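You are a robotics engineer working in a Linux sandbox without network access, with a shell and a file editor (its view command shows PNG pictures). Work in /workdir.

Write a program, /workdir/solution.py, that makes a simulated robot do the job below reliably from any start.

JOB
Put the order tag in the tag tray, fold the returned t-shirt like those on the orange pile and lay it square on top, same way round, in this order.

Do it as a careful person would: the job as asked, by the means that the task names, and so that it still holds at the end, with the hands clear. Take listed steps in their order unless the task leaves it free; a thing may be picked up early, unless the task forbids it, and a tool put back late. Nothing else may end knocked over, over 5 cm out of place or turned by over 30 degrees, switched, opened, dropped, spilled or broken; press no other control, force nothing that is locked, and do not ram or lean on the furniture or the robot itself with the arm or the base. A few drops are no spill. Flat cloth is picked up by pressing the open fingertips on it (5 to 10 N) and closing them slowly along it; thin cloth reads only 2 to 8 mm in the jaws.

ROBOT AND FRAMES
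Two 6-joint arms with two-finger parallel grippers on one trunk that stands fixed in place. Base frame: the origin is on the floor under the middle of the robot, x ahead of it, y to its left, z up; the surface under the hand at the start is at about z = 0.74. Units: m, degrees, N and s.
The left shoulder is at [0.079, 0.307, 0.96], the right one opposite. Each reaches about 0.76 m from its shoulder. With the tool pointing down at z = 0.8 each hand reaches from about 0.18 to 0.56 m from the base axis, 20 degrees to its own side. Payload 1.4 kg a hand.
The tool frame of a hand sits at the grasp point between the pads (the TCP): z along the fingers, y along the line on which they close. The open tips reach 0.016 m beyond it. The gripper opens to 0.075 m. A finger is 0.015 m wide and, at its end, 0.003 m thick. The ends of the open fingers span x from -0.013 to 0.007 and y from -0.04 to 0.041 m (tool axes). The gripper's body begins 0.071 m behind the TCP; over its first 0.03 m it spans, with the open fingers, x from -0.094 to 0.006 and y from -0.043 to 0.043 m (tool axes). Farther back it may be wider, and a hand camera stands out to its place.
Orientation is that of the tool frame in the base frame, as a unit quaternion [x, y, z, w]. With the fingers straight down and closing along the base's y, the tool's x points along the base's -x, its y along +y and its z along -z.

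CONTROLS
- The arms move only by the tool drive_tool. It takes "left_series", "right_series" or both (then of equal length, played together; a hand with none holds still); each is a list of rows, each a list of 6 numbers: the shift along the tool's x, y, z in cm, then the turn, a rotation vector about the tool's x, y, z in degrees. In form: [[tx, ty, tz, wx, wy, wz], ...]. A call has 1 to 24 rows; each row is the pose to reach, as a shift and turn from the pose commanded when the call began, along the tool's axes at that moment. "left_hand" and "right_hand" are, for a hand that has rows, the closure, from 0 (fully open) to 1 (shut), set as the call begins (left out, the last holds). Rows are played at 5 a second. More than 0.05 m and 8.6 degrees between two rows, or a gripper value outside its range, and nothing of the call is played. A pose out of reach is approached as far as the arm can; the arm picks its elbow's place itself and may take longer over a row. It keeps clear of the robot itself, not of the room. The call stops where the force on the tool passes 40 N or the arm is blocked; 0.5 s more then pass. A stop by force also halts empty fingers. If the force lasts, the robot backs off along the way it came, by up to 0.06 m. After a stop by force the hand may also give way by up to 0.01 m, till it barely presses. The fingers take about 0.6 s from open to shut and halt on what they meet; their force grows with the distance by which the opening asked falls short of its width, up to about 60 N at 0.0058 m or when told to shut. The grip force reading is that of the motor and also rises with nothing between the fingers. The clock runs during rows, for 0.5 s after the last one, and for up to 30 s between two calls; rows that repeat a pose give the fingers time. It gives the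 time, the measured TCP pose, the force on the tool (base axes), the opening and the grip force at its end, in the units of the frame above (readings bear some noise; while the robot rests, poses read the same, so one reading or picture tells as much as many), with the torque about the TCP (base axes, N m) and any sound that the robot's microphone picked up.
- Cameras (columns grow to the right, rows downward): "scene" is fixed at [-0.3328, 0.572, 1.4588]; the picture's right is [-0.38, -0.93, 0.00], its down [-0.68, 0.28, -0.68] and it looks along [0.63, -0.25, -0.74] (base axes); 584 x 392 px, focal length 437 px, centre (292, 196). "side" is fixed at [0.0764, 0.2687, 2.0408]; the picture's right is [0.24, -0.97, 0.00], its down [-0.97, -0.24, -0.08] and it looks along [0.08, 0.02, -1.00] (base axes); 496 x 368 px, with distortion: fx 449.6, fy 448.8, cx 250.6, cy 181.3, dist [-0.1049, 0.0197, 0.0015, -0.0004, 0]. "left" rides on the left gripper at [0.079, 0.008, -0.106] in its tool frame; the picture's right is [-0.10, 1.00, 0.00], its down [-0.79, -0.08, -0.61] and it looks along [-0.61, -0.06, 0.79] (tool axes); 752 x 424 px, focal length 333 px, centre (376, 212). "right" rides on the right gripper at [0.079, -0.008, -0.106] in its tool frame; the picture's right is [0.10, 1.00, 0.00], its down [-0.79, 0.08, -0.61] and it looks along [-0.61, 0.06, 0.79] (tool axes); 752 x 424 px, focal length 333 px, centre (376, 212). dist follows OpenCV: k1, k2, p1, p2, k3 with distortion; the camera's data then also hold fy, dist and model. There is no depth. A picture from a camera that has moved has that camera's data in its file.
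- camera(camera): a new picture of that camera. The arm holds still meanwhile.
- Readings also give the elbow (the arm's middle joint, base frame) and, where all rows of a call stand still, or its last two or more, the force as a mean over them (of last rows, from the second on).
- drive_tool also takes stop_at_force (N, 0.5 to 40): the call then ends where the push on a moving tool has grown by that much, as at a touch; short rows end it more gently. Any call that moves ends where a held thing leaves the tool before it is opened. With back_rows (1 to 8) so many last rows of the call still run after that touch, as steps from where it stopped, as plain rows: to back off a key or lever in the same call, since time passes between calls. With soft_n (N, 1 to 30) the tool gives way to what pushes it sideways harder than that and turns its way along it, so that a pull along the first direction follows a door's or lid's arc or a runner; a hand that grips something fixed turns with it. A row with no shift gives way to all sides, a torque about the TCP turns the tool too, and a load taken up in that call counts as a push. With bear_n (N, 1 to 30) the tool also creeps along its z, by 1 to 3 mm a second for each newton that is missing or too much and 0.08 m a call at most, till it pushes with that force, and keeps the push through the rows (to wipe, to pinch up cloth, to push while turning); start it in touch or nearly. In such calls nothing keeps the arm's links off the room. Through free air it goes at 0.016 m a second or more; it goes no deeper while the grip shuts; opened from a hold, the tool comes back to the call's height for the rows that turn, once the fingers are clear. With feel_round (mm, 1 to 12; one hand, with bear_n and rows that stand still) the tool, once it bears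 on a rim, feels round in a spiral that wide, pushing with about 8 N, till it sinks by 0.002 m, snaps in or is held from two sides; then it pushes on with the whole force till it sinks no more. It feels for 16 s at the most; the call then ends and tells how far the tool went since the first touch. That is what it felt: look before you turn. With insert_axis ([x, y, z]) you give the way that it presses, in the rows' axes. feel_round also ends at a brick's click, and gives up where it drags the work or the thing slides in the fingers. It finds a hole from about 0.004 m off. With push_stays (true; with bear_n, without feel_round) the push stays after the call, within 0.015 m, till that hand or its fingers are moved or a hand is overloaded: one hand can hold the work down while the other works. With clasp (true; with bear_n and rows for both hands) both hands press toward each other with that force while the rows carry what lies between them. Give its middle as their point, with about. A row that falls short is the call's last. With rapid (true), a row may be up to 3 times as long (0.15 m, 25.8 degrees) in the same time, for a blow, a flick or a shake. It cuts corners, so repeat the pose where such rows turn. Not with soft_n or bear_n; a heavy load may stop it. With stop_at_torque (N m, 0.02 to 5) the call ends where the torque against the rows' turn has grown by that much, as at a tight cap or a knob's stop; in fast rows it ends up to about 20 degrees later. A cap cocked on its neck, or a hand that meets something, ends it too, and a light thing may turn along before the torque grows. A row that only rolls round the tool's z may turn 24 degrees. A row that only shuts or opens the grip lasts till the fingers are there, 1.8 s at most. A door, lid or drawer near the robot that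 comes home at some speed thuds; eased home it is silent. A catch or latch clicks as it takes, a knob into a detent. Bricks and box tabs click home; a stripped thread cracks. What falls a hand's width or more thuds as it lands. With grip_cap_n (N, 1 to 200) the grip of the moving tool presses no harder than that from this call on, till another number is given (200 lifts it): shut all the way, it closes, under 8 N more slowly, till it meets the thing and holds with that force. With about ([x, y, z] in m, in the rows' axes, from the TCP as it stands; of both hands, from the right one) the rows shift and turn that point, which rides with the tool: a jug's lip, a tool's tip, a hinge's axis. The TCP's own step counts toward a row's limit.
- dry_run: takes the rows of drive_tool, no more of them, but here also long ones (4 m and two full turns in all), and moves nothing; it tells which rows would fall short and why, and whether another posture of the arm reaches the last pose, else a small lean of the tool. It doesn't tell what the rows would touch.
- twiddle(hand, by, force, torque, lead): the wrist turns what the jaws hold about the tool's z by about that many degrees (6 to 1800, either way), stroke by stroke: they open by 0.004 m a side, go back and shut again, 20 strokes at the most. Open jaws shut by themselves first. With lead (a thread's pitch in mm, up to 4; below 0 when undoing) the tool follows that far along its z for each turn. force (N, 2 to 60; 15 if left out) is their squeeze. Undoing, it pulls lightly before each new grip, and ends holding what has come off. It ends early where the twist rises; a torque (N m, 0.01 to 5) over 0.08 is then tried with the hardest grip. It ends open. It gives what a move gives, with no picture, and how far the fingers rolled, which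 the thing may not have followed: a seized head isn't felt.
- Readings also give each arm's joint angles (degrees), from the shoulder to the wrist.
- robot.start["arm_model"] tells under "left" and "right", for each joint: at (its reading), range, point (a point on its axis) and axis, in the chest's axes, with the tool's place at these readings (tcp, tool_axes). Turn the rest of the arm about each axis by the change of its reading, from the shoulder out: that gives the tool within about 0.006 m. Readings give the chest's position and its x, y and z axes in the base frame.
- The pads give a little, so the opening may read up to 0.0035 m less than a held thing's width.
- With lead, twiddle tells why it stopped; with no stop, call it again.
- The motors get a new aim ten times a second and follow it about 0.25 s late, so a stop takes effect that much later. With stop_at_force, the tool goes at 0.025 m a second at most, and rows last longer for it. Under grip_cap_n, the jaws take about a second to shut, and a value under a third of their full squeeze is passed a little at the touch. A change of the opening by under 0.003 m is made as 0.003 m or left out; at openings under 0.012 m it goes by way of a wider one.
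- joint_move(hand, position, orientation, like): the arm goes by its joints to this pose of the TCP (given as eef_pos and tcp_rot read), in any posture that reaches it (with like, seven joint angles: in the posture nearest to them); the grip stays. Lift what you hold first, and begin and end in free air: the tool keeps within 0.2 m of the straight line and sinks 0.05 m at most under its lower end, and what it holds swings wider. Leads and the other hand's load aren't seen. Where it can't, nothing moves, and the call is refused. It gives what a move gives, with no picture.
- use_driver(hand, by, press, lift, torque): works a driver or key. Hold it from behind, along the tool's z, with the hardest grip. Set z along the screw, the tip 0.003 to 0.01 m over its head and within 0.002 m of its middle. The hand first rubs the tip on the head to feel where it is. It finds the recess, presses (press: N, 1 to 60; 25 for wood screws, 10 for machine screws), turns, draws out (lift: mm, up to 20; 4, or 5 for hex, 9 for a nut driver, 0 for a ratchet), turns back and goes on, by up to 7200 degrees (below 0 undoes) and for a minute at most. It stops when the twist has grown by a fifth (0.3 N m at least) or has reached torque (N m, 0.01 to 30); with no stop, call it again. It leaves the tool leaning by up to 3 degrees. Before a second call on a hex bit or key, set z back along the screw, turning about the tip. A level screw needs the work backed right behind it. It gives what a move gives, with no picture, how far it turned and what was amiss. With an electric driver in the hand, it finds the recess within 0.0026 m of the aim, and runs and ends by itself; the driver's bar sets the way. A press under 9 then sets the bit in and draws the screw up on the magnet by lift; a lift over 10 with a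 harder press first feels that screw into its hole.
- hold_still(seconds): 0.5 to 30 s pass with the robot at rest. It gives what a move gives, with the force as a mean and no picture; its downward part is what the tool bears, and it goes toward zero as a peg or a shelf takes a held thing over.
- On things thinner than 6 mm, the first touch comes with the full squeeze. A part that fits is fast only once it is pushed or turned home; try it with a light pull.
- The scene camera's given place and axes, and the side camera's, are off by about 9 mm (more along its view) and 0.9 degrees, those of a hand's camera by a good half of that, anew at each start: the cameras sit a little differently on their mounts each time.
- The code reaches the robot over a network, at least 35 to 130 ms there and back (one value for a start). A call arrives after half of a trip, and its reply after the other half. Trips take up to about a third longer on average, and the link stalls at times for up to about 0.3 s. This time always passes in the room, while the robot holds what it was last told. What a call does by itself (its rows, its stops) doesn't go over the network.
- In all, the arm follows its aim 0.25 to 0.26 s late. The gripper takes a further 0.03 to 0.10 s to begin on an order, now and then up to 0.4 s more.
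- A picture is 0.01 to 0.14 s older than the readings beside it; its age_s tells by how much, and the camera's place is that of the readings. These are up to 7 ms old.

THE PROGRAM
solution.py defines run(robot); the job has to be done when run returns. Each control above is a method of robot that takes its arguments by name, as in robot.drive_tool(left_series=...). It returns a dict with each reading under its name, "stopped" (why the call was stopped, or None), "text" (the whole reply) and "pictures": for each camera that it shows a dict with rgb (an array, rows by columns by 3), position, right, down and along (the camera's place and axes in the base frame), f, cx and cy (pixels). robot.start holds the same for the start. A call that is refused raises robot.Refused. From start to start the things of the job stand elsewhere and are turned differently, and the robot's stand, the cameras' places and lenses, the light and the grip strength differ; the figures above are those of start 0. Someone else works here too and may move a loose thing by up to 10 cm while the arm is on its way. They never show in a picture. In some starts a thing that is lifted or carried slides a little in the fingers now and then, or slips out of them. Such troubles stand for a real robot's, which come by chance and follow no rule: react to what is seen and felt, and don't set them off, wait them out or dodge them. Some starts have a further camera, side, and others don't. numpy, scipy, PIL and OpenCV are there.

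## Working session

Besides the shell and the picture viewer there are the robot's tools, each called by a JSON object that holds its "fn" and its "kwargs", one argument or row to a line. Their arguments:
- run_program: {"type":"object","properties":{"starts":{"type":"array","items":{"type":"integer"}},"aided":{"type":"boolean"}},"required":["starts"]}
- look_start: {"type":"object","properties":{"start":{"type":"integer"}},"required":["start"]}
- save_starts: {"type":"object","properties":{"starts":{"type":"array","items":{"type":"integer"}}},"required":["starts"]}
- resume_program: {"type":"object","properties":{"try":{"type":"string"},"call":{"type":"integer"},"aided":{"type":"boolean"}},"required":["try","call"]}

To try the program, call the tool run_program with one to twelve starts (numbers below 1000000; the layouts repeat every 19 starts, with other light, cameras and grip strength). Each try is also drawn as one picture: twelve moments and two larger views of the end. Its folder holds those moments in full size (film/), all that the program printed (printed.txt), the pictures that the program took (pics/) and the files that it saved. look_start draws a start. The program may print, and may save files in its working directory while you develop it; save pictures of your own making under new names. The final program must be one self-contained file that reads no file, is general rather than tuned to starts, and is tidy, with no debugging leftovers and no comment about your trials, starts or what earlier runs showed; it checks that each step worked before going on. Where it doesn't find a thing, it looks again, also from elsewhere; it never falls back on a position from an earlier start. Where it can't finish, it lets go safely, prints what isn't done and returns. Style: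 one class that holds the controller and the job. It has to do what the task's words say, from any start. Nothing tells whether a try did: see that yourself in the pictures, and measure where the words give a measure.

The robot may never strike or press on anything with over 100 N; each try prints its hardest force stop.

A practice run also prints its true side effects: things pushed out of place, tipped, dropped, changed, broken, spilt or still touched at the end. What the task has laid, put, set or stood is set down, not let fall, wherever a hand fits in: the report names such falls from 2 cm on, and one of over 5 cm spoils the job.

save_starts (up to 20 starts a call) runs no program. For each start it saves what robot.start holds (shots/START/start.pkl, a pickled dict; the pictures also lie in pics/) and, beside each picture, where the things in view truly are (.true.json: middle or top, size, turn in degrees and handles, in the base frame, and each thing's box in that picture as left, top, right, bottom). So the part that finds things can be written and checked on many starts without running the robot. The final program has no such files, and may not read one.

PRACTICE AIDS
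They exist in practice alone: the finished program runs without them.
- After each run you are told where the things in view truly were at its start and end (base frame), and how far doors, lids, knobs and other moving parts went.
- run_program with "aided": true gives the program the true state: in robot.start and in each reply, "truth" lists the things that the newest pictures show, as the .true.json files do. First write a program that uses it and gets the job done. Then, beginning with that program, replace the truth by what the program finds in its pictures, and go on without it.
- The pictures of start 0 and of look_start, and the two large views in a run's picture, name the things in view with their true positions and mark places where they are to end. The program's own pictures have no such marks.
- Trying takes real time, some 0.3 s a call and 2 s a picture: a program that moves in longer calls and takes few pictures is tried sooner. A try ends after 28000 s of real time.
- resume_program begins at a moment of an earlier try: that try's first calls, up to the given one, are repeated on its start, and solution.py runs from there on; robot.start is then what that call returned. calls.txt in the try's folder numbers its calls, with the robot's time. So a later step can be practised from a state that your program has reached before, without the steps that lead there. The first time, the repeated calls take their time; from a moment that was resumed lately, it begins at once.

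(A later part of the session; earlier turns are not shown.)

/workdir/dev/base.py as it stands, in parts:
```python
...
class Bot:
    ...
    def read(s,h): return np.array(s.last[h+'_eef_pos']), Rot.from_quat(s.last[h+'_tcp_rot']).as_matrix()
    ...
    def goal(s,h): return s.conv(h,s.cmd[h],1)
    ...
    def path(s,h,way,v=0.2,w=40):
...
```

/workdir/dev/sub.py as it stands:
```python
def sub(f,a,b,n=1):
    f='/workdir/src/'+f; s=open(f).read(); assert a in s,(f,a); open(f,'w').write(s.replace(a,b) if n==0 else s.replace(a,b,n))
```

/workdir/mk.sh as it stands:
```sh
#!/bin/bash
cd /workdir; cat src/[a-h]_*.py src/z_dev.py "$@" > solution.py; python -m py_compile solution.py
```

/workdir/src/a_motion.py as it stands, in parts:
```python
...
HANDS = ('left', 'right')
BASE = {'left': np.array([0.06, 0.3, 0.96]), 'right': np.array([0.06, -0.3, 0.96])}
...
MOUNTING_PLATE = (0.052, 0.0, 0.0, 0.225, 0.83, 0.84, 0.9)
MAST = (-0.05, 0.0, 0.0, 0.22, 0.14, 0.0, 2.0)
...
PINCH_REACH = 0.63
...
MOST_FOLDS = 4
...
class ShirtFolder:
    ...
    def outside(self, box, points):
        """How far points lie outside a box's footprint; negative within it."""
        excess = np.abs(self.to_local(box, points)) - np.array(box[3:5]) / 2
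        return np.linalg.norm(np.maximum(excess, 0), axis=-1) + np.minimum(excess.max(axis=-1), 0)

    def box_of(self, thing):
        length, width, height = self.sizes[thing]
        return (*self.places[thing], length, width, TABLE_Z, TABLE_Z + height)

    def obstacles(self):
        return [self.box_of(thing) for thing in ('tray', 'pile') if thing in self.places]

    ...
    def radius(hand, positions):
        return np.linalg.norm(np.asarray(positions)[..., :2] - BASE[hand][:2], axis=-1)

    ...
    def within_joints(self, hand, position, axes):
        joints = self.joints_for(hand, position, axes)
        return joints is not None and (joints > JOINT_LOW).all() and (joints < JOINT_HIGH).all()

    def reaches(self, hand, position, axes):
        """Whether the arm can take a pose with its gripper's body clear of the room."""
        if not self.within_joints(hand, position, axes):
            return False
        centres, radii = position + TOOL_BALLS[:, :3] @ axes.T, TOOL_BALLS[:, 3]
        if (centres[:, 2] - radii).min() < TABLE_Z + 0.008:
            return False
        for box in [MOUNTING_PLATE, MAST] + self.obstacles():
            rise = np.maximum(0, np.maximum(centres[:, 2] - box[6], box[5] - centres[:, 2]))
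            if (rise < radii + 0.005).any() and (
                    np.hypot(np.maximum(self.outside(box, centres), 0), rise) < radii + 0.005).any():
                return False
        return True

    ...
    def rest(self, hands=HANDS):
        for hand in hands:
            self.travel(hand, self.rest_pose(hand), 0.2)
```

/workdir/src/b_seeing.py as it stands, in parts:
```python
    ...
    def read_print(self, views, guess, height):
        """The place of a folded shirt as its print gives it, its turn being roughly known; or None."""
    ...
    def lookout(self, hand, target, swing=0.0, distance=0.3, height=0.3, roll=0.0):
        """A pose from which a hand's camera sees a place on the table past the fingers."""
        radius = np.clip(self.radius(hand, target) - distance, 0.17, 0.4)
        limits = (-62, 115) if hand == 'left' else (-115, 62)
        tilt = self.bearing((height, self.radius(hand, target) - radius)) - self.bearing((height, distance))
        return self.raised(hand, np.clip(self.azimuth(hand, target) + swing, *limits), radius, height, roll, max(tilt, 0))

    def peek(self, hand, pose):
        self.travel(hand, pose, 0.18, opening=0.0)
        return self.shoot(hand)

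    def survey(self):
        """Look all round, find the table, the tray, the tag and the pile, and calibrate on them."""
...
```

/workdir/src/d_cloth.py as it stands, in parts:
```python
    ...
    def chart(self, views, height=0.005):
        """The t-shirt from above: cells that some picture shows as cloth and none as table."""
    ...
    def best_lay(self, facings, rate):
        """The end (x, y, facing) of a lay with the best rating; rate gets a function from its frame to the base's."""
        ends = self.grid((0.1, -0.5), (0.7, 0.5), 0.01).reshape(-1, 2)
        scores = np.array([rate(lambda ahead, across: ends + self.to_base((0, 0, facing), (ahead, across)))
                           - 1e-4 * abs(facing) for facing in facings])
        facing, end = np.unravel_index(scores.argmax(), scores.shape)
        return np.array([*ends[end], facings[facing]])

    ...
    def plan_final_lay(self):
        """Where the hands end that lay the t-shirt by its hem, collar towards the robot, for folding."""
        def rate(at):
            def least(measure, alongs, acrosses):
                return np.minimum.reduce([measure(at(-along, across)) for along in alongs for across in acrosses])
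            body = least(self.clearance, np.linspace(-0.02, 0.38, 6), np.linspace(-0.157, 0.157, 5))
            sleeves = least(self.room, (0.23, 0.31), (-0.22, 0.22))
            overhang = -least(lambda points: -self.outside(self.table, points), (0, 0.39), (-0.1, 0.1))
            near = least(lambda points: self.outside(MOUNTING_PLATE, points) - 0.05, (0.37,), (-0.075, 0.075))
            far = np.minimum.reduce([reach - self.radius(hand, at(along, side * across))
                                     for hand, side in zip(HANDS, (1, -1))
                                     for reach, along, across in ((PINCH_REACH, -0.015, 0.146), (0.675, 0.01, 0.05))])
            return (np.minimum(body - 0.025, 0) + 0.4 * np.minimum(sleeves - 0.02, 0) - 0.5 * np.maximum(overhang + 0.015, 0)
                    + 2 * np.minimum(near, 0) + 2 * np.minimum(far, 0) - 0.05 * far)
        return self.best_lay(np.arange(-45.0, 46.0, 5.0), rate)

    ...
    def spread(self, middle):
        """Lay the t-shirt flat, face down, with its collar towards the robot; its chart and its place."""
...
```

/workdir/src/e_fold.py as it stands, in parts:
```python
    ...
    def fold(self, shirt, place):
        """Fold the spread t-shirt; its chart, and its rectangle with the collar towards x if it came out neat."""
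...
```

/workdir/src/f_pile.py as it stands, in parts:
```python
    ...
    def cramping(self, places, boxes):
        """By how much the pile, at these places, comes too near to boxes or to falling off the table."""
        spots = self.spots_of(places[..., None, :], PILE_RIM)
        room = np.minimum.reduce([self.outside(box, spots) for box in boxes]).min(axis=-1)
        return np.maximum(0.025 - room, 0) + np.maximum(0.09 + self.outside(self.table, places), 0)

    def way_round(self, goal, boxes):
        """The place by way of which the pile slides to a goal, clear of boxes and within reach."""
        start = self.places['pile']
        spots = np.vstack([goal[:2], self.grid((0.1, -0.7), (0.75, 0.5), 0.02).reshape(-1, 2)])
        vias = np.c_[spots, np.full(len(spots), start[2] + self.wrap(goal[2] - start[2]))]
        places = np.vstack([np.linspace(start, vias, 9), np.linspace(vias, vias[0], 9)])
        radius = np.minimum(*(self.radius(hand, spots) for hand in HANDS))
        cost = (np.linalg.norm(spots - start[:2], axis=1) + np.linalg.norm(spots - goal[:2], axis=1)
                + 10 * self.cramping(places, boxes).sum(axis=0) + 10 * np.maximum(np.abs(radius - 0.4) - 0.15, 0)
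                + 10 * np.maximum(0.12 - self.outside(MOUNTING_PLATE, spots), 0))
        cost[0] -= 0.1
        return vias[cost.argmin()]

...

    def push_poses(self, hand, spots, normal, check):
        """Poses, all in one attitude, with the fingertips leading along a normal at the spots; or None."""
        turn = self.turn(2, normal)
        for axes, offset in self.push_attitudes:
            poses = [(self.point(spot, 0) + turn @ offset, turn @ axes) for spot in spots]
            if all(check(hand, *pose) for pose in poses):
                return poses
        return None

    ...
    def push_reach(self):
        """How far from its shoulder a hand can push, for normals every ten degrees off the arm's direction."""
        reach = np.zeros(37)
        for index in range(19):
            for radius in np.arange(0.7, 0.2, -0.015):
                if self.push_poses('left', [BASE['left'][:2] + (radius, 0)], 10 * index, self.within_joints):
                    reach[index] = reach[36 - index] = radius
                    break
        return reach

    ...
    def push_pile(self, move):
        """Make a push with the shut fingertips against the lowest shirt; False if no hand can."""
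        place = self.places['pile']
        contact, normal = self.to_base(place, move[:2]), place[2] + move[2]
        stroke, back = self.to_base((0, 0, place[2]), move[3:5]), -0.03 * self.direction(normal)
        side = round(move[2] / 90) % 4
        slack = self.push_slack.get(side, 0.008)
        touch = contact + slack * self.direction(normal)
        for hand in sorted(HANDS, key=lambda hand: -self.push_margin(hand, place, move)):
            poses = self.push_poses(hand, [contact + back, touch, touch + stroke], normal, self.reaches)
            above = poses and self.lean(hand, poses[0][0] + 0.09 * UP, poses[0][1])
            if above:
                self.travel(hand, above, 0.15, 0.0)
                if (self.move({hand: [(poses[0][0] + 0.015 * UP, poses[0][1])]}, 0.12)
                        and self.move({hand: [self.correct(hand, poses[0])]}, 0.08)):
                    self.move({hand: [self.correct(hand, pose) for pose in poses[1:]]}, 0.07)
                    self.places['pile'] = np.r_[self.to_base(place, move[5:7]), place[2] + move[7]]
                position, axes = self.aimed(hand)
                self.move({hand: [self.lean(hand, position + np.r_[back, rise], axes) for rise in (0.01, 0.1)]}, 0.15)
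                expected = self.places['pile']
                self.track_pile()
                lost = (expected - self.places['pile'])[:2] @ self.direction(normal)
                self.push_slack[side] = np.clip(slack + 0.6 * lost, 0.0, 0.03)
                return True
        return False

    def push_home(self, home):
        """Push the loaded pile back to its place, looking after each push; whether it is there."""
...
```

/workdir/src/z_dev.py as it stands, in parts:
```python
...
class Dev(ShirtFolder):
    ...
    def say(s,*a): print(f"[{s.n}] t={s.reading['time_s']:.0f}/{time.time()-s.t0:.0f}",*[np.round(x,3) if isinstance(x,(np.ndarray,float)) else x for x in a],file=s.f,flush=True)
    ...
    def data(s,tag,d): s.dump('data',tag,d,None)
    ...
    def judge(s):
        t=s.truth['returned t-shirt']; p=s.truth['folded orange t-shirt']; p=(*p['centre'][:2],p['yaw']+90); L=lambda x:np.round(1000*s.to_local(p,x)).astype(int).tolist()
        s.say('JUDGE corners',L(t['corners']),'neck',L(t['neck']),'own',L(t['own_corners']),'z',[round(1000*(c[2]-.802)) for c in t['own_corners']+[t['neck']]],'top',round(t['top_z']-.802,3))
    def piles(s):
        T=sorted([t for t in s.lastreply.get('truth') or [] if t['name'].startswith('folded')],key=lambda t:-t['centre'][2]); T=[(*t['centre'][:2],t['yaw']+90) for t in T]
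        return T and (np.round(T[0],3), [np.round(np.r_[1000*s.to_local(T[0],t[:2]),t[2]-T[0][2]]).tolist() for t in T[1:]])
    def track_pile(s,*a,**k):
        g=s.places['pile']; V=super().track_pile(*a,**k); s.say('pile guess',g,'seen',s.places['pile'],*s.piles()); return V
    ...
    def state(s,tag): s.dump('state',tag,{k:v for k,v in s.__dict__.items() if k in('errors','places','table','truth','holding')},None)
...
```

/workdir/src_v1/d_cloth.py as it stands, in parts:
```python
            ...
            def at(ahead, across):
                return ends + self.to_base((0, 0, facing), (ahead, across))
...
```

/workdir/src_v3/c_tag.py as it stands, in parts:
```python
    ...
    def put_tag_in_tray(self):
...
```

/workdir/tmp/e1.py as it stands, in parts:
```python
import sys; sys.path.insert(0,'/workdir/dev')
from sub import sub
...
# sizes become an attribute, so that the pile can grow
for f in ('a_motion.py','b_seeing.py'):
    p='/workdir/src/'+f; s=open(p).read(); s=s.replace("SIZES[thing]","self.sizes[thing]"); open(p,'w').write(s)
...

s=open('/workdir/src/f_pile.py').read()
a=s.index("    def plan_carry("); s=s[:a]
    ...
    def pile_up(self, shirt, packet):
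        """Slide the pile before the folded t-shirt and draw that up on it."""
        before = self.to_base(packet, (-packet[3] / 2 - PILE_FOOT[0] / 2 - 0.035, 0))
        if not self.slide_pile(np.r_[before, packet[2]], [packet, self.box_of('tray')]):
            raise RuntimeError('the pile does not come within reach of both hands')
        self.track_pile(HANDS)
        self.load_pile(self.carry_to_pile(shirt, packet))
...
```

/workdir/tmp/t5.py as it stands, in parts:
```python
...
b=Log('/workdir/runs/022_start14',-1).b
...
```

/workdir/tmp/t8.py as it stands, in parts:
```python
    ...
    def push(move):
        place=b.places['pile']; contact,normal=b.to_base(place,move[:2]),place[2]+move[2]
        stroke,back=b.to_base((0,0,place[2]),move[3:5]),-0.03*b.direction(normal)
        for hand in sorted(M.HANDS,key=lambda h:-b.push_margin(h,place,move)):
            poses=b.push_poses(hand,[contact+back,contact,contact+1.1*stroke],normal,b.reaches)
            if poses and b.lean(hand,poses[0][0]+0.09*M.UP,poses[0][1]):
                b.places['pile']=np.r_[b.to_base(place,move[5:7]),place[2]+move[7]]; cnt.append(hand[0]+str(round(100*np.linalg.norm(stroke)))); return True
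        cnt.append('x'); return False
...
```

```bash
cd /workdir/dev && cat > ../tmp/e2.py <<'E'
import sys; sys.path.insert(0,'/workdir/dev')
from sub import sub
s=open('/workdir/src/d_cloth.py').read()
a=s.index("            overhang = -least("); b=s.index("        return self.best_lay(np.arange(-45.0, 46.0, 5.0)")
s=s[:a]+'''            inside = least(lambda points: -self.outside(self.table, points), (0, 0.39), (-0.1, 0.1))
            near = least(lambda points: self.outside(MOUNTING_PLATE, points) - 0.05, (0.37,), (-0.075, 0.075))
            far = np.minimum.reduce([reach - self.radius(hand, at(along, side * across))
                                     for hand, side in zip(HANDS, (1, -1))
                                     for reach, along, across in ((PINCH_REACH, -0.015, 0.146), (0.675, 0.01, 0.05))])
            return (np.minimum(body - 0.025, 0) + 0.3 * np.minimum(sleeves - 0.01, 0) + 0.5 * np.minimum(inside - 0.015, 0)
                    + 2 * np.minimum(near, 0) + 2 * np.minimum(far, 0)
                    + 0.1 * np.minimum(far, 0.04) + 0.15 * np.minimum(np.minimum(near, inside), 0.05))
'''+s[b:]
open('/workdir/src/d_cloth.py','w').write(s)
sub('f_pile.py',"""        places = np.vstack([np.linspace(start, vias, 9), np.linspace(vias, vias[0], 9)])
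""","""        cramped = self.cramping(np.vstack([np.linspace(start, vias, 12), np.linspace(vias, vias[0], 12)]), boxes)
        first, second = (np.linalg.norm(spots - end[:2], axis=1) for end in (start, goal))
""")
sub('f_pile.py',"""        cost = (np.linalg.norm(spots - start[:2], axis=1) + np.linalg.norm(spots - goal[:2], axis=1)
                + 10 * self.cramping(places, boxes).sum(axis=0) + 10 * np.maximum(np.abs(radius - 0.4) - 0.15, 0)
                + 10 * np.maximum(0.12 - self.outside(MOUNTING_PLATE, spots), 0))
        cost[0] -= 0.1
""","""        cost = (first + second + 10 * cramped.max(axis=0) + 10 * np.maximum(np.abs(radius - 0.4) - 0.15, 0)
                + 10 * np.maximum(0.12 - self.outside(MOUNTING_PLATE, spots), 0) + (first < 0.06))
        cost[1:] += 0.12
        cost[0] -= first[0] < 0.06
""")
sub('f_pile.py',"np.maximum(0.09 + self.outside(self.table, places), 0)","np.maximum(0.07 + self.outside(self.table, places), 0)")
sub('a_motion.py',"""    def obstacles(self):
        return [self.box_of(thing) for thing in ('tray', 'pile') if thing in self.places]""","""    def obstacles(self, things=('tray', 'pile')):
        return [self.box_of(thing) for thing in things if thing in self.places]""")
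sub('a_motion.py',"def reaches(self, hand, position, axes):","def reaches(self, hand, position, axes, things=('tray', 'pile')):")
sub('a_motion.py',"[MOUNTING_PLATE, MAST] + self.obstacles():","[MOUNTING_PLATE, MAST] + self.obstacles(things):")
sub('f_pile.py',"def push_poses(self, hand, spots, normal, check):","def push_poses(self, spots, normal, check):")
sub('f_pile.py',"if all(check(hand, *pose) for pose in poses):","if check(*poses):")
sub('f_pile.py',"if self.push_poses('left', [BASE['left'][:2] + (radius, 0)], 10 * index, self.within_joints):","if self.push_poses([BASE['left'][:2] + (radius, 0)], 10 * index,\n                                   lambda pose: self.within_joints('left', *pose)):")
sub('f_pile.py',"self.push_poses(hand, [contact + back, touch, touch + stroke], normal, self.reaches)","""self.push_poses([contact + back, touch, touch + stroke], normal, lambda first, second, last: (
                self.reaches(hand, *first) and self.reaches(hand, *second) and self.reaches(hand, *last, ['tray'])))""")
s=open('/workdir/tmp/t8.py').read().replace("b.push_poses(hand,[contact+back,contact,contact+1.1*stroke],normal,b.reaches)","b.push_poses([contact+back,contact,contact+1.1*stroke],normal,lambda p,q,r:b.reaches(hand,*p) and b.reaches(hand,*q) and b.reaches(hand,*r,['tray']))")
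open('/workdir/tmp/t8.py','w').write(s)
E
python ../tmp/e2.py; ../mk.sh; export OMP_NUM_THREADS=1; (python ../tmp/t8.py 2 3 4 5 8 9 10 11  > ../tmp/o1.txt &  python ../tmp/t8.py 12 13 14 15 16 17 18 > ../tmp/o2.txt; wait); cat ../tmp/o1.txt ../tmp/o2.txt | tr -d "'"
```

```text
2 end [ 0.64 -0.02  5.  ] clr 0.033 room 0.047 [r36, l36r28, l20r20] slide True [[0.34, -0.26], r0, [0.31, -0.05], r0] carry [10, 28] home True l8l8l8r8r8r8 [ 0.    -0.    -0.079] 6
3 end [ 0.66 -0.07 15.  ] clr 0.030 room -0.023 [r36, l36r20, l12r28] slide True [[0.4, -0.36], r16, [0.34, -0.16], r0] carry [28, 12] home True l8l8r8r8r8r8r8 [-0.001  0.     0.997] 5
4 end [ 0.66 -0.02  0.  ] clr 0.025 room 0.023 [l36r36, l36r36, l12r28] slide True [[0.34, -0.24], r4, [0.33, -0.02], r0] carry [12, 28] home True l8l8l8r8r8r8r8 [0.002 0.002 2.439] 5
5 end [ 0.66 -0.04 10.  ] clr 0.031 room 0.012 [r36, l36r28, l12r28] slide True [[0.36, -0.26], r4, [0.33, -0.1], r0] carry [12, 28] home True l8l8r8r8r8r8r4 [0.    0.002 0.425] 5
8 end [ 0.64  0.   -5.  ] clr -0.000 room -0.000 [l36r36, l36r36, l28r12] slide True [[0.3, -0.18], r0, [0.31, 0.03], r0] carry [28, 12] home True l8l8l8l8r8l8r2 [0.    0.002 0.69 ] 5
9 end [ 0.67 -0.02  0.  ] clr 0.028 room -0.015 [l36r36, l36, l20r20] slide True [[0.34, -0.22], r0, [0.34, -0.02], r0] carry [12, 28] home True l8l8l8r8r8r8 [0.    0.001 1.382] 4
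10 end [0.67 0.   0.  ] clr 0.028 room 0.020 [l36r36, l36r36, l12r28] slide True [[0.34, -0.2], r0, [0.34, 0.0], r0] carry [12, 28] home True l8l8l8r8r8 [-0.003  0.    -0.895] 4
11 end [ 0.65 -0.09 20.  ] clr 0.008 room 0.051 [r36, l28r12, l4r20] slide True [[0.42, -0.4], r12, [0.34, -0.2], r0] carry [14, 20] home True l8l8r8r8r8r8r4 [ 0.    -0.    -0.877] 5
12 end [ 0.65 -0.02  0.  ] clr 0.028 room 0.020 [l36r36, l36r36, l4r28] slide True [[0.32, -0.2], r4, [0.32, -0.02], r0] carry [12, 28] home True l8l8l8l8r8r8r8r5 [-0.    0.   -0.59] 6
13 end [ 0.65 -0.02  0.  ] clr 0.028 room 0.019 [l36r36, l36r36, l4r28] slide True [[0.32, -0.2], r14, [0.32, -0.02], r0] carry [12, 28] home True l8l8l8l8r8r8r8r8 [0.    0.    1.303] 5
14 end [ 0.66 -0.02  0.  ] clr 0.025 room 0.023 [l36r36, l36r36, l12r28] slide True [[0.32, -0.14], r0, [0.33, -0.02], r0] carry [12, 28] home True l8l8l8l8r8r8 [ 0.    -0.001 -2.294] 4
15 end [ 0.64 -0.05 10.  ] clr 0.022 room 0.042 [r36, l36r28, l12r20] slide True [[0.31, -0.11], r0] carry [12, 28] home True l8l8l8r8r8r8r8 [0.    0.    3.817] 5
16 end [ 0.63 -0.02  0.  ] clr 0.028 room 0.023 [l36r36, l36r36, l20r20] slide True [[0.3, -0.2], r0, [0.3, -0.02], r0] carry [12, 28] home True l8l8l8l8r8r8r5 [-0.     0.    -0.702] 5
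17 end [0.64 0.   0.  ] clr 0.011 room 0.044 [l36r36, l36r36, l28r4] slide True [[0.32, -0.22], r0, [0.31, 0.0], r0] carry [20, 20] home True l8l8l8l8r8xxr8r8r4 [-0.001  0.    -0.094] 5
18 end [ 0.66 -0.04  5.  ] clr 0.025 room -0.008 [r36, l36r36, l12r28] slide True [[0.34, -0.24], r14, [0.33, -0.07], r0] carry [12, 28] home True l8l8r8r8r8r8r8 [-0.    -0.    -1.439] 5
```

```bash
cd /workdir && cat > src/x11.py <<'E'
MOST_LAYS=9; MOST_FOLDS=1
def snap(s,g=None):
    g=s.places['pile'] if g is None else g; s.data('snap',[s.peek(h,s.lookout(h,g,sw,d,z))['n'] for h,sw,d,z in(('right',10,0.16,0.3),('right',20,0.25,0.14))])
def main(s):
    V=s.survey(); mid=s.chart(V)['middle']; s.state('surveyed'); s.put_tag_in_tray(); s.rest(); s.state('tag'); s.say('tag done')
    sh,p=s.spread(mid); s.state('flat'); s.say('FLAT',p)
    sh,pk=s.fold(sh,p); s.state('packet'); s.say('PACKET',pk)
    if pk is None: return
    s.say('print',s.read_print(sh['views'],pk[:3],0.02))
    s.track_pile(); home=s.places['pile']; s.pile_up(sh,pk); s.rest(); snap(s); s.judge(); s.say(*s.piles()); s.state('laid')
    s.say('HOME',s.push_home(home)); snap(s); s.judge(); s.rest()
E
./mk.sh src/x11.py
```

```text
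(no output)
```

{"fn": "run_program", "kwargs": {
  "starts": [2,3,4,5,8,9,10,11,12,13,14,17],
  "aided": true
}}

```text
start 2: the program ran to its end; ended at 150 s after 119 calls; force stops 0; side effects: rn tee is still touched; picture: runs/032_start2/film.png
truly, at the start (base frame, m): order tag middle [0.246, 0.316, 0.749], turned -34.0 degrees; tray top [0.426, 0.266, 0.744], turned -46.0 degrees; returned t-shirt middle [0.374, -0.103, 0.762], its own corners (two of the hem, then the upper outer ends) [[0.319, -0.106, 0.743], [0.38, -0.099, 0.742], [0.382, -0.173, 0.741], [0.375, 0.02, 0.742]], the middle of its top edge [0.429, -0.087, 0.742], 22% lying open; tag tray middle [0.426, 0.266, 0.757], turned -46.0 degrees
truly, at the end (base frame, m): order tag middle [0.427, 0.267, 0.753], turned -93.0 degrees; tray top [0.426, 0.266, 0.744], turned -46.0 degrees; returned t-shirt middle [0.375, -0.103, 0.761], its own corners (two of the hem, then the upper outer ends) [[0.319, -0.106, 0.743], [0.38, -0.099, 0.742], [0.382, -0.172, 0.741], [0.375, 0.02, 0.741]], the middle of its top edge [0.432, -0.084, 0.743], 22% lying open; tag tray middle [0.426, 0.266, 0.757], turned -46.0 degrees; folded orange t-shirt middle [0.551, -0.372, 0.75], turned -70.0 degrees; folded orange t-shirt middle [0.542, -0.374, 0.792], turned -68.0 degrees

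start 3: the program ran to its end; ended at 697 s after 505 calls; force stops 0; side effects: none; picture: runs/032_start3/film.png
truly, at the start (base frame, m): order tag middle [0.508, 0.039, 0.749], turned 97.0 degrees; tray top [0.57, 0.19, 0.744], turned -90.0 degrees; returned t-shirt middle [0.52, -0.23, 0.762], its own corners (two of the hem, then the upper outer ends) [[0.484, -0.273, 0.743], [0.521, -0.223, 0.742], [0.576, -0.273, 0.741], [0.432, -0.145, 0.742]], the middle of its top edge [0.547, -0.179, 0.742], 22% lying open; tag tray middle [0.57, 0.19, 0.757], turned -90.0 degrees
truly, at the end (base frame, m): order tag middle [0.577, 0.189, 0.753], turned 79.0 degrees; tray top [0.57, 0.19, 0.744], turned -90.0 degrees; returned t-shirt middle [0.487, -0.055, 0.749], its own corners (two of the hem, then the upper outer ends) [[0.698, 0.045, 0.751], [0.693, -0.1, 0.755], [0.415, -0.07, 0.77], [0.385, -0.037, 0.762]], the middle of its top edge [0.293, -0.059, 0.742], 54% lying open; folded orange t-shirt middle [0.542, -0.622, 0.792], turned -115.0 degrees; folded orange t-shirt middle [0.54, -0.627, 0.771], turned -113.0 degrees

start 4: the program ran to its end; ended at 287 s after 203 calls; force stops 0; side effects: rn tee on the floor; picture: runs/032_start4/film.png
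truly, at the start (base frame, m): order tag middle [0.39, 0.147, 0.749], turned 71.0 degrees; tray top [0.52, 0.24, 0.744], turned -90.0 degrees; returned t-shirt middle [0.519, -0.112, 0.762], its own corners (two of the hem, then the upper outer ends) [[0.477, -0.148, 0.743], [0.522, -0.106, 0.742], [0.567, -0.164, 0.741], [0.447, -0.013, 0.742]], the middle of its top edge [0.554, -0.067, 0.742], 22% lying open; tag tray middle [0.52, 0.24, 0.757], turned -90.0 degrees
truly, at the end (base frame, m): order tag middle [0.521, 0.247, 0.753], turned 38.0 degrees; tray top [0.52, 0.24, 0.744], turned -90.0 degrees; folded orange t-shirt middle [0.552, -0.478, 0.792], turned -108.0 degrees; folded orange t-shirt middle [0.552, -0.488, 0.771], turned -107.0 degrees; folded orange t-shirt middle [0.559, -0.482, 0.75], turned -109.0 degrees; ear plug box middle [0.38, 0.773, 0.783], turned -88.0 degrees

start 5: the program ran to its end; ended at 392 s after 282 calls; force stops 0; side effects: none; picture: runs/032_start5/film.png
truly, at the start (base frame, m): order tag middle [0.308, -0.063, 0.749], turned -10.0 degrees; tray top [0.406, 0.225, 0.744], turned -5.0 degrees; returned t-shirt middle [0.447, -0.23, 0.762], its own corners (two of the hem, then the upper outer ends) [[0.392, -0.236, 0.743], [0.453, -0.226, 0.742], [0.458, -0.299, 0.741], [0.443, -0.107, 0.742]], the middle of its top edge [0.502, -0.212, 0.742], 22% lying open; tag tray middle [0.406, 0.225, 0.757], turned -5.0 degrees; folded orange t-shirt middle [0.497, -0.552, 0.792], turned -106.0 degrees; folded orange t-shirt middle [0.498, -0.564, 0.771], turned -105.0 degrees; folded orange t-shirt middle [0.505, -0.557, 0.75], turned -108.0 degrees
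truly, at the end (base frame, m): order tag middle [0.416, 0.221, 0.753], turned 78.0 degrees; tray top [0.406, 0.225, 0.744], turned -5.0 degrees; returned t-shirt middle [0.507, -0.042, 0.747], its own corners (two of the hem, then the upper outer ends) [[0.674, 0.107, 0.767], [0.724, -0.151, 0.779], [0.414, -0.088, 0.754], [0.352, 0.08, 0.758]], the middle of its top edge [0.313, -0.092, 0.742], 69% lying open; ear plug box middle [0.38, 0.673, 0.783], turned -88.0 degrees; folded orange t-shirt middle [0.497, -0.552, 0.792], turned -106.0 degrees; folded orange t-shirt middle [0.498, -0.564, 0.771], turned -105.0 degrees; folded orange t-shirt middle [0.505, -0.557, 0.75], turned -108.0 degrees; ear plug box middle [0.47, 0.673, 0.783], turned -88.0 degrees; tag tray middle [0.406, 0.225, 0.757], turned -5.0 degrees; loose tea box middle [0.38, 0.759, 0.786], turned -90.0 degrees

start 8: the program ran to its end; ended at 553 s after 397 calls; force stops 0; side effects: none; picture: runs/032_start8/film.png
truly, at the start (base frame, m): order tag middle [0.288, 0.207, 0.749], turned -154.0 degrees; tray top [0.456, 0.311, 0.744], turned -175.0 degrees; returned t-shirt middle [0.469, 0.04, 0.762], its own corners (two of the hem, then the upper outer ends) [[0.422, 0.011, 0.743], [0.472, 0.046, 0.742], [0.509, -0.017, 0.741], [0.411, 0.149, 0.742]], the middle of its top edge [0.51, 0.081, 0.742], 22% lying open; tag tray middle [0.456, 0.311, 0.757], turned -175.0 degrees; folded orange t-shirt middle [0.457, -0.297, 0.792], turned -120.0 degrees; folded orange t-shirt middle [0.454, -0.301, 0.771], turned -119.0 degrees; folded orange t-shirt middle [0.462, -0.299, 0.75], turned -122.0 degrees
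truly, at the end (base frame, m): order tag middle [0.461, 0.315, 0.753], turned -88.0 degrees; tray top [0.456, 0.312, 0.744], turned -175.0 degrees; returned t-shirt middle [0.471, 0.033, 0.745], its own corners (two of the hem, then the upper outer ends) [[0.714, 0.159, 0.742], [0.683, -0.129, 0.741], [0.365, -0.109, 0.741], [0.415, 0.209, 0.741]], the middle of its top edge [0.274, 0.043, 0.742], 90% lying open; folded orange t-shirt middle [0.457, -0.298, 0.792], turned -120.0 degrees; folded orange t-shirt middle [0.462, -0.299, 0.75], turned -122.0 degrees; folded orange t-shirt middle [0.454, -0.301, 0.771], turned -119.0 degrees; tag tray middle [0.456, 0.312, 0.757], turned -175.0 degrees

start 9: the program ran to its end; ended at 641 s after 399 calls; force stops 0; side effects: rn tray was pushed out of place; picture: runs/032_start9/film.png
truly, at the start (base frame, m): order tag middle [0.377, 0.306, 0.749], turned -157.0 degrees; tray top [0.57, 0.24, 0.744], turned -90.0 degrees; returned t-shirt middle [0.564, -0.151, 0.762], its own corners (two of the hem, then the upper outer ends) [[0.509, -0.155, 0.743], [0.57, -0.147, 0.742], [0.573, -0.22, 0.741], [0.563, -0.028, 0.742]], the middle of its top edge [0.619, -0.134, 0.742], 22% lying open; tag tray middle [0.57, 0.24, 0.757], turned -90.0 degrees
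truly, at the end (base frame, m): order tag middle [0.69, 0.335, 0.753], turned -180.0 degrees; tray top [0.645, 0.34, 0.744], turned -90.0 degrees; returned t-shirt middle [0.432, -0.057, 0.744], its own corners (two of the hem, then the upper outer ends) [[0.646, 0.082, 0.755], [0.647, -0.209, 0.747], [0.294, -0.258, 0.757], [0.305, 0.088, 0.752]], the middle of its top edge [0.256, -0.047, 0.711], 89% lying open; folded orange t-shirt middle [0.526, -0.443, 0.792], turned -66.0 degrees; folded orange t-shirt middle [0.532, -0.452, 0.771], turned -65.0 degrees; folded orange t-shirt middle [0.535, -0.443, 0.75], turned -67.0 degrees; tag tray middle [0.645, 0.34, 0.757], turned -90.0 degrees

start 10: the program ran to its end; ended at 527 s after 390 calls; force stops 0; side effects: none; picture: runs/032_start10/film.png
truly, at the start (base frame, m): order tag middle [0.348, 0.186, 0.749], turned 33.0 degrees; tray top [0.52, 0.34, 0.744], turned -90.0 degrees; returned t-shirt middle [0.501, 0.033, 0.762], its own corners (two of the hem, then the upper outer ends) [[0.448, 0.017, 0.743], [0.506, 0.038, 0.742], [0.524, -0.033, 0.741], [0.475, 0.153, 0.742]], the middle of its top edge [0.552, 0.061, 0.742], 22% lying open; tag tray middle [0.52, 0.34, 0.757], turned -90.0 degrees; folded orange t-shirt middle [0.549, -0.314, 0.792], turned -63.0 degrees; folded orange t-shirt middle [0.555, -0.323, 0.771], turned -62.0 degrees; folded orange t-shirt middle [0.557, -0.315, 0.75], turned -65.0 degrees
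truly, at the end (base frame, m): order tag middle [0.52, 0.344, 0.753], turned 96.0 degrees; tray top [0.52, 0.34, 0.744], turned -90.0 degrees; returned t-shirt middle [0.418, 0.292, 0.771], its own corners (two of the hem, then the upper outer ends) [[0.626, 0.232, 0.75], [0.436, 0.35, 0.786], [0.205, 0.256, 0.726], [0.565, 0.296, 0.745]], the middle of its top edge [0.369, 0.307, 0.741], 26% lying open

start 11: the program ran to its end; ended at 580 s after 396 calls; force stops 0; side effects: none; picture: runs/032_start11/film.png
truly, at the start (base frame, m): order tag middle [0.348, -0.02, 0.749], turned -177.0 degrees; tray top [0.52, 0.14, 0.744], turned -90.0 degrees; returned t-shirt middle [0.444, -0.234, 0.762], its own corners (two of the hem, then the upper outer ends) [[0.389, -0.239, 0.743], [0.45, -0.23, 0.742], [0.453, -0.304, 0.741], [0.443, -0.111, 0.742]], the middle of its top edge [0.499, -0.217, 0.742], 22% lying open; tag tray middle [0.52, 0.14, 0.757], turned -90.0 degrees
truly, at the end (base frame, m): order tag middle [0.524, 0.139, 0.753], turned -167.0 degrees; tray top [0.52, 0.144, 0.744], turned -90.0 degrees; returned t-shirt middle [0.459, -0.248, 0.744], its own corners (two of the hem, then the upper outer ends) [[0.556, 0.002, 0.742], [0.735, -0.244, 0.747], [0.47, -0.458, 0.741], [0.266, -0.211, 0.741]], the middle of its top edge [0.292, -0.354, 0.742], 92% lying open; tag tray middle [0.52, 0.144, 0.757], turned -90.0 degrees; folded orange t-shirt middle [0.512, -0.617, 0.792], turned -119.0 degrees; folded orange t-shirt middle [0.517, -0.618, 0.75], turned -120.0 degrees; folded orange t-shirt middle [0.509, -0.621, 0.771], turned -117.0 degrees

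start 12: the program ran to its end; ended at 569 s after 370 calls; force stops 0; side effects: none; picture: runs/032_start12/film.png
truly, at the start (base frame, m): order tag middle [0.342, 0.293, 0.749], turned 46.0 degrees; tray top [0.52, 0.24, 0.744], turned -90.0 degrees; returned t-shirt middle [0.477, -0.071, 0.762], its own corners (two of the hem, then the upper outer ends) [[0.43, -0.1, 0.743], [0.48, -0.064, 0.742], [0.518, -0.128, 0.741], [0.418, 0.037, 0.742]], the middle of its top edge [0.518, -0.03, 0.742], 22% lying open; tag tray middle [0.52, 0.24, 0.757], turned -90.0 degrees
truly, at the end (base frame, m): order tag middle [0.524, 0.24, 0.753], turned 81.0 degrees; tray top [0.52, 0.24, 0.744], turned -90.0 degrees; returned t-shirt middle [0.445, -0.343, 0.767], its own corners (two of the hem, then the upper outer ends) [[0.632, -0.342, 0.741], [0.392, -0.279, 0.741], [0.269, -0.284, 0.741], [0.592, -0.389, 0.785]], the middle of its top edge [0.441, -0.376, 0.742], 23% lying open; folded orange t-shirt middle [0.559, -0.476, 0.792], turned -119.0 degrees

start 13: the program ran to its end; ended at 208 s after 150 calls; force stops 0; side effects: none; picture: runs/032_start13/film.png
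truly, at the start (base frame, m): order tag middle [0.33, 0.279, 0.749], turned -76.0 degrees; tray top [0.52, 0.24, 0.744], turned -90.0 degrees; returned t-shirt middle [0.403, -0.171, 0.762], its own corners (two of the hem, then the upper outer ends) [[0.35, -0.188, 0.743], [0.408, -0.166, 0.742], [0.427, -0.237, 0.741], [0.376, -0.052, 0.742]], the middle of its top edge [0.453, -0.143, 0.742], 22% lying open; ear plug box middle [0.38, 0.773, 0.783], turned -88.0 degrees; ear plug box middle [0.47, 0.773, 0.783], turned -88.0 degrees; tag tray middle [0.52, 0.24, 0.757], turned -90.0 degrees
truly, at the end (base frame, m): order tag middle [0.522, 0.239, 0.753], turned -97.0 degrees; tray top [0.52, 0.24, 0.744], turned -90.0 degrees; returned t-shirt middle [0.366, -0.053, 0.749], its own corners (two of the hem, then the upper outer ends) [[0.298, -0.176, 0.769], [0.404, -0.212, 0.742], [0.55, -0.027, 0.75], [0.36, 0.066, 0.746]], the middle of its top edge [0.359, 0.129, 0.742], 61% lying open; tag tray middle [0.52, 0.24, 0.757], turned -90.0 degrees

start 14: the program ran to its end; ended at 662 s after 441 calls; force stops 0; side effects: none; picture: runs/032_start14/film.png
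truly, at the start (base frame, m): order tag middle [0.307, 0.264, 0.749], turned -46.0 degrees; tray top [0.52, 0.24, 0.744], turned -90.0 degrees; returned t-shirt middle [0.52, -0.15, 0.762], its own corners (two of the hem, then the upper outer ends) [[0.465, -0.158, 0.743], [0.525, -0.146, 0.742], [0.533, -0.219, 0.741], [0.51, -0.027, 0.741]], the middle of its top edge [0.574, -0.13, 0.742], 22% lying open; tag tray middle [0.52, 0.24, 0.757], turned -90.0 degrees; folded orange t-shirt middle [0.431, -0.463, 0.792], turned -66.0 degrees; folded orange t-shirt middle [0.437, -0.473, 0.771], turned -65.0 degrees; folded orange t-shirt middle [0.44, -0.463, 0.75], turned -68.0 degrees
truly, at the end (base frame, m): order tag middle [0.521, 0.24, 0.753], turned -95.0 degrees; tray top [0.52, 0.24, 0.744], turned -90.0 degrees; returned t-shirt middle [0.433, -0.478, 0.814], its own corners (two of the hem, then the upper outer ends) [[0.51, -0.449, 0.812], [0.516, -0.507, 0.806], [0.413, -0.458, 0.808], [0.436, -0.451, 0.807]], the middle of its top edge [0.542, -0.477, 0.807], 31% lying open; folded orange t-shirt middle [0.46, -0.471, 0.792], turned -86.0 degrees; folded orange t-shirt middle [0.46, -0.476, 0.771], turned -84.0 degrees; folded orange t-shirt middle [0.46, -0.473, 0.75], turned -84.0 degrees; ear plug box middle [0.38, 0.773, 0.783], turned -88.0 degrees

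start 17: the program ran to its end; ended at 212 s after 160 calls; force stops 0; side effects: none; picture: runs/032_start17/film.png
truly, at the start (base frame, m): order tag middle [0.266, 0.247, 0.749], turned 110.0 degrees; tray top [0.399, 0.319, 0.744], turned -87.0 degrees; returned t-shirt middle [0.462, -0.024, 0.762], its own corners (two of the hem, then the upper outer ends) [[0.416, -0.055, 0.743], [0.464, -0.017, 0.742], [0.505, -0.079, 0.741], [0.398, 0.082, 0.742]], the middle of its top edge [0.5, 0.019, 0.742], 22% lying open; tag tray middle [0.399, 0.319, 0.757], turned -87.0 degrees
truly, at the end (base frame, m): order tag middle [0.405, 0.317, 0.753], turned 94.0 degrees; tray top [0.399, 0.319, 0.744], turned -87.0 degrees; returned t-shirt middle [0.329, -0.014, 0.744], its own corners (two of the hem, then the upper outer ends) [[0.419, -0.265, 0.742], [0.207, -0.182, 0.752], [0.211, 0.162, 0.759], [0.586, 0.028, 0.743]], the middle of its top edge [0.383, 0.172, 0.742], 90% lying open; folded orange t-shirt middle [0.507, -0.341, 0.792], turned -114.0 degrees; folded orange t-shirt middle [0.508, -0.353, 0.771], turned -110.0 degrees; tag tray middle [0.399, 0.319, 0.757], turned -87.0 degrees; folded orange t-shirt middle [0.515, -0.348, 0.75], turned -113.0 degrees
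```

```bash
cd /workdir; for d in runs/032_*; do echo "== $d $(grep -c ' lay ' $d/trace.txt) lays $(grep -c EMPTY $d/trace.txt) empty $(grep -c SHORT $d/trace.txt) short"; grep -E 'tag done|FLAT|PACKET|JUDGE|HOME|Error|STOP|end$' $d/trace.txt | cut -c1-170; done
```

```text
== runs/032_start10 3 lays 14 empty 6 short
[83] t=98/117 tag done
    sh,p=s.spread(mid); s.state('flat'); s.say('FLAT',p)
    raise RuntimeError('the t-shirt is not spread out')
RuntimeError: the t-shirt is not spread out
[390] t=527/1608 end
== runs/032_start11 9 lays 0 empty 3 short
[108] t=124/156 tag done
    sh,p=s.spread(mid); s.state('flat'); s.say('FLAT',p)
    raise RuntimeError('the t-shirt is not spread out')
RuntimeError: the t-shirt is not spread out
[396] t=580/2008 end
== runs/032_start12 8 lays 1 empty 4 short
[79] t=97/123 tag done
    sh,p=s.spread(mid); s.state('flat'); s.say('FLAT',p)
    raise RuntimeError('the t-shirt is not spread out')
RuntimeError: the t-shirt is not spread out
[370] t=569/1860 end
== runs/032_start13 1 lays 1 empty 10 short
[79] t=92/119 tag done
[146] t=204/509 STOP stopped in row 11 (left hand): the arm was blocked (arm near the other arm); the commanded pose is now the measured one
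    sh,p=s.spread(mid); s.state('flat'); s.say('FLAT',p)
    raise RuntimeError('an arm is held up on its way')
RuntimeError: an arm is held up on its way
[150] t=208/525 end
== runs/032_start14 3 lays 2 empty 2 short
[79] t=98/117 tag done
[193] t=288/895 FLAT [ 6.82000e-01 -1.90000e-02  1.78855e+02]
[282] t=431/1246 PACKET [ 0.606 -0.008 -7.121  0.201  0.213]
[366] t=544/1477 JUDGE corners [[-117, -102], [90, -89], [58, 109], [-119, 97]] neck [82, -2] own [[48, 26], [54, -29], [-45, 25], [-23, 33]] z [11, 4, 5, 5, 5] top 0.039
[440] t=661/1909 STOP stopped in row 8 (right hand): the arm was blocked; the commanded pose is now the measured one
[441] t=662/1910 STOP stopped in row 2 (right hand): the arm was blocked; the commanded pose is now the measured one
    s.say('HOME',s.push_home(home)); snap(s); s.judge(); s.rest()
    raise RuntimeError('an arm is held up on its way')
RuntimeError: an arm is held up on its way
[441] t=662/1910 end
== runs/032_start17 2 lays 0 empty 2 short
[83] t=95/120 tag done
    sh,p=s.spread(mid); s.state('flat'); s.say('FLAT',p)
    raise RuntimeError('an arm is held up on its way')
RuntimeError: an arm is held up on its way
[160] t=212/601 end
== runs/032_start2 0 lays 3 empty 11 short
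[83] t=100/129 tag done
    sh,p=s.spread(mid); s.state('flat'); s.say('FLAT',p)
    raise RuntimeError('a place is out of reach')
RuntimeError: a place is out of reach
[119] t=150/275 end
== runs/032_start3 8 lays 0 empty 0 short
[79] t=90/114 tag done
[350] t=498/1715 FLAT [ 6.82000e-01 -8.60000e-02  1.79885e+02]
[505] t=697/2119 PACKET None
[505] t=697/2119 end
== runs/032_start4 1 lays 0 empty 4 short
[79] t=97/124 tag done
    sh,p=s.spread(mid); s.state('flat'); s.say('FLAT',p)
    raise RuntimeError('the t-shirt is not to be seen')
RuntimeError: the t-shirt is not to be seen
[203] t=286/966 end
== runs/032_start5 3 lays 0 empty 1 short
[64] t=83/109 STOP stopped in row 5 (left hand): the held thing left the tool; the commanded pose is now the measured one
[96] t=118/142 tag done
[211] t=302/932 FLAT [ 7.17000e-01 -5.10000e-02  1.81948e+02]
[282] t=392/1077 PACKET None
[282] t=392/1077 end
== runs/032_start8 8 lays 0 empty 4 short
[67] t=80/100 STOP stopped in row 4 (left hand): the held thing left the tool; the commanded pose is now the measured one
[83] t=98/116 STOP stopped in row 5 (left hand): the held thing left the tool; the commanded pose is now the measured one
[115] t=132/152 tag done
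    sh,p=s.spread(mid); s.state('flat'); s.say('FLAT',p)
    raise RuntimeError('the t-shirt is not spread out')
RuntimeError: the t-shirt is not spread out
[397] t=553/1686 end
== runs/032_start9 9 lays 0 empty 0 short
[79] t=99/113 tag done
    sh,p=s.spread(mid); s.state('flat'); s.say('FLAT',p)
    raise RuntimeError('the t-shirt is not spread out')
RuntimeError: the t-shirt is not spread out
[399] t=641/2143 end
```

```bash
cd /workdir/dev && export OMP_NUM_THREADS=1; python seq.py 032 11,12,8,9,3 0,10 0.0036 0.68
```

```text
(no output)
```

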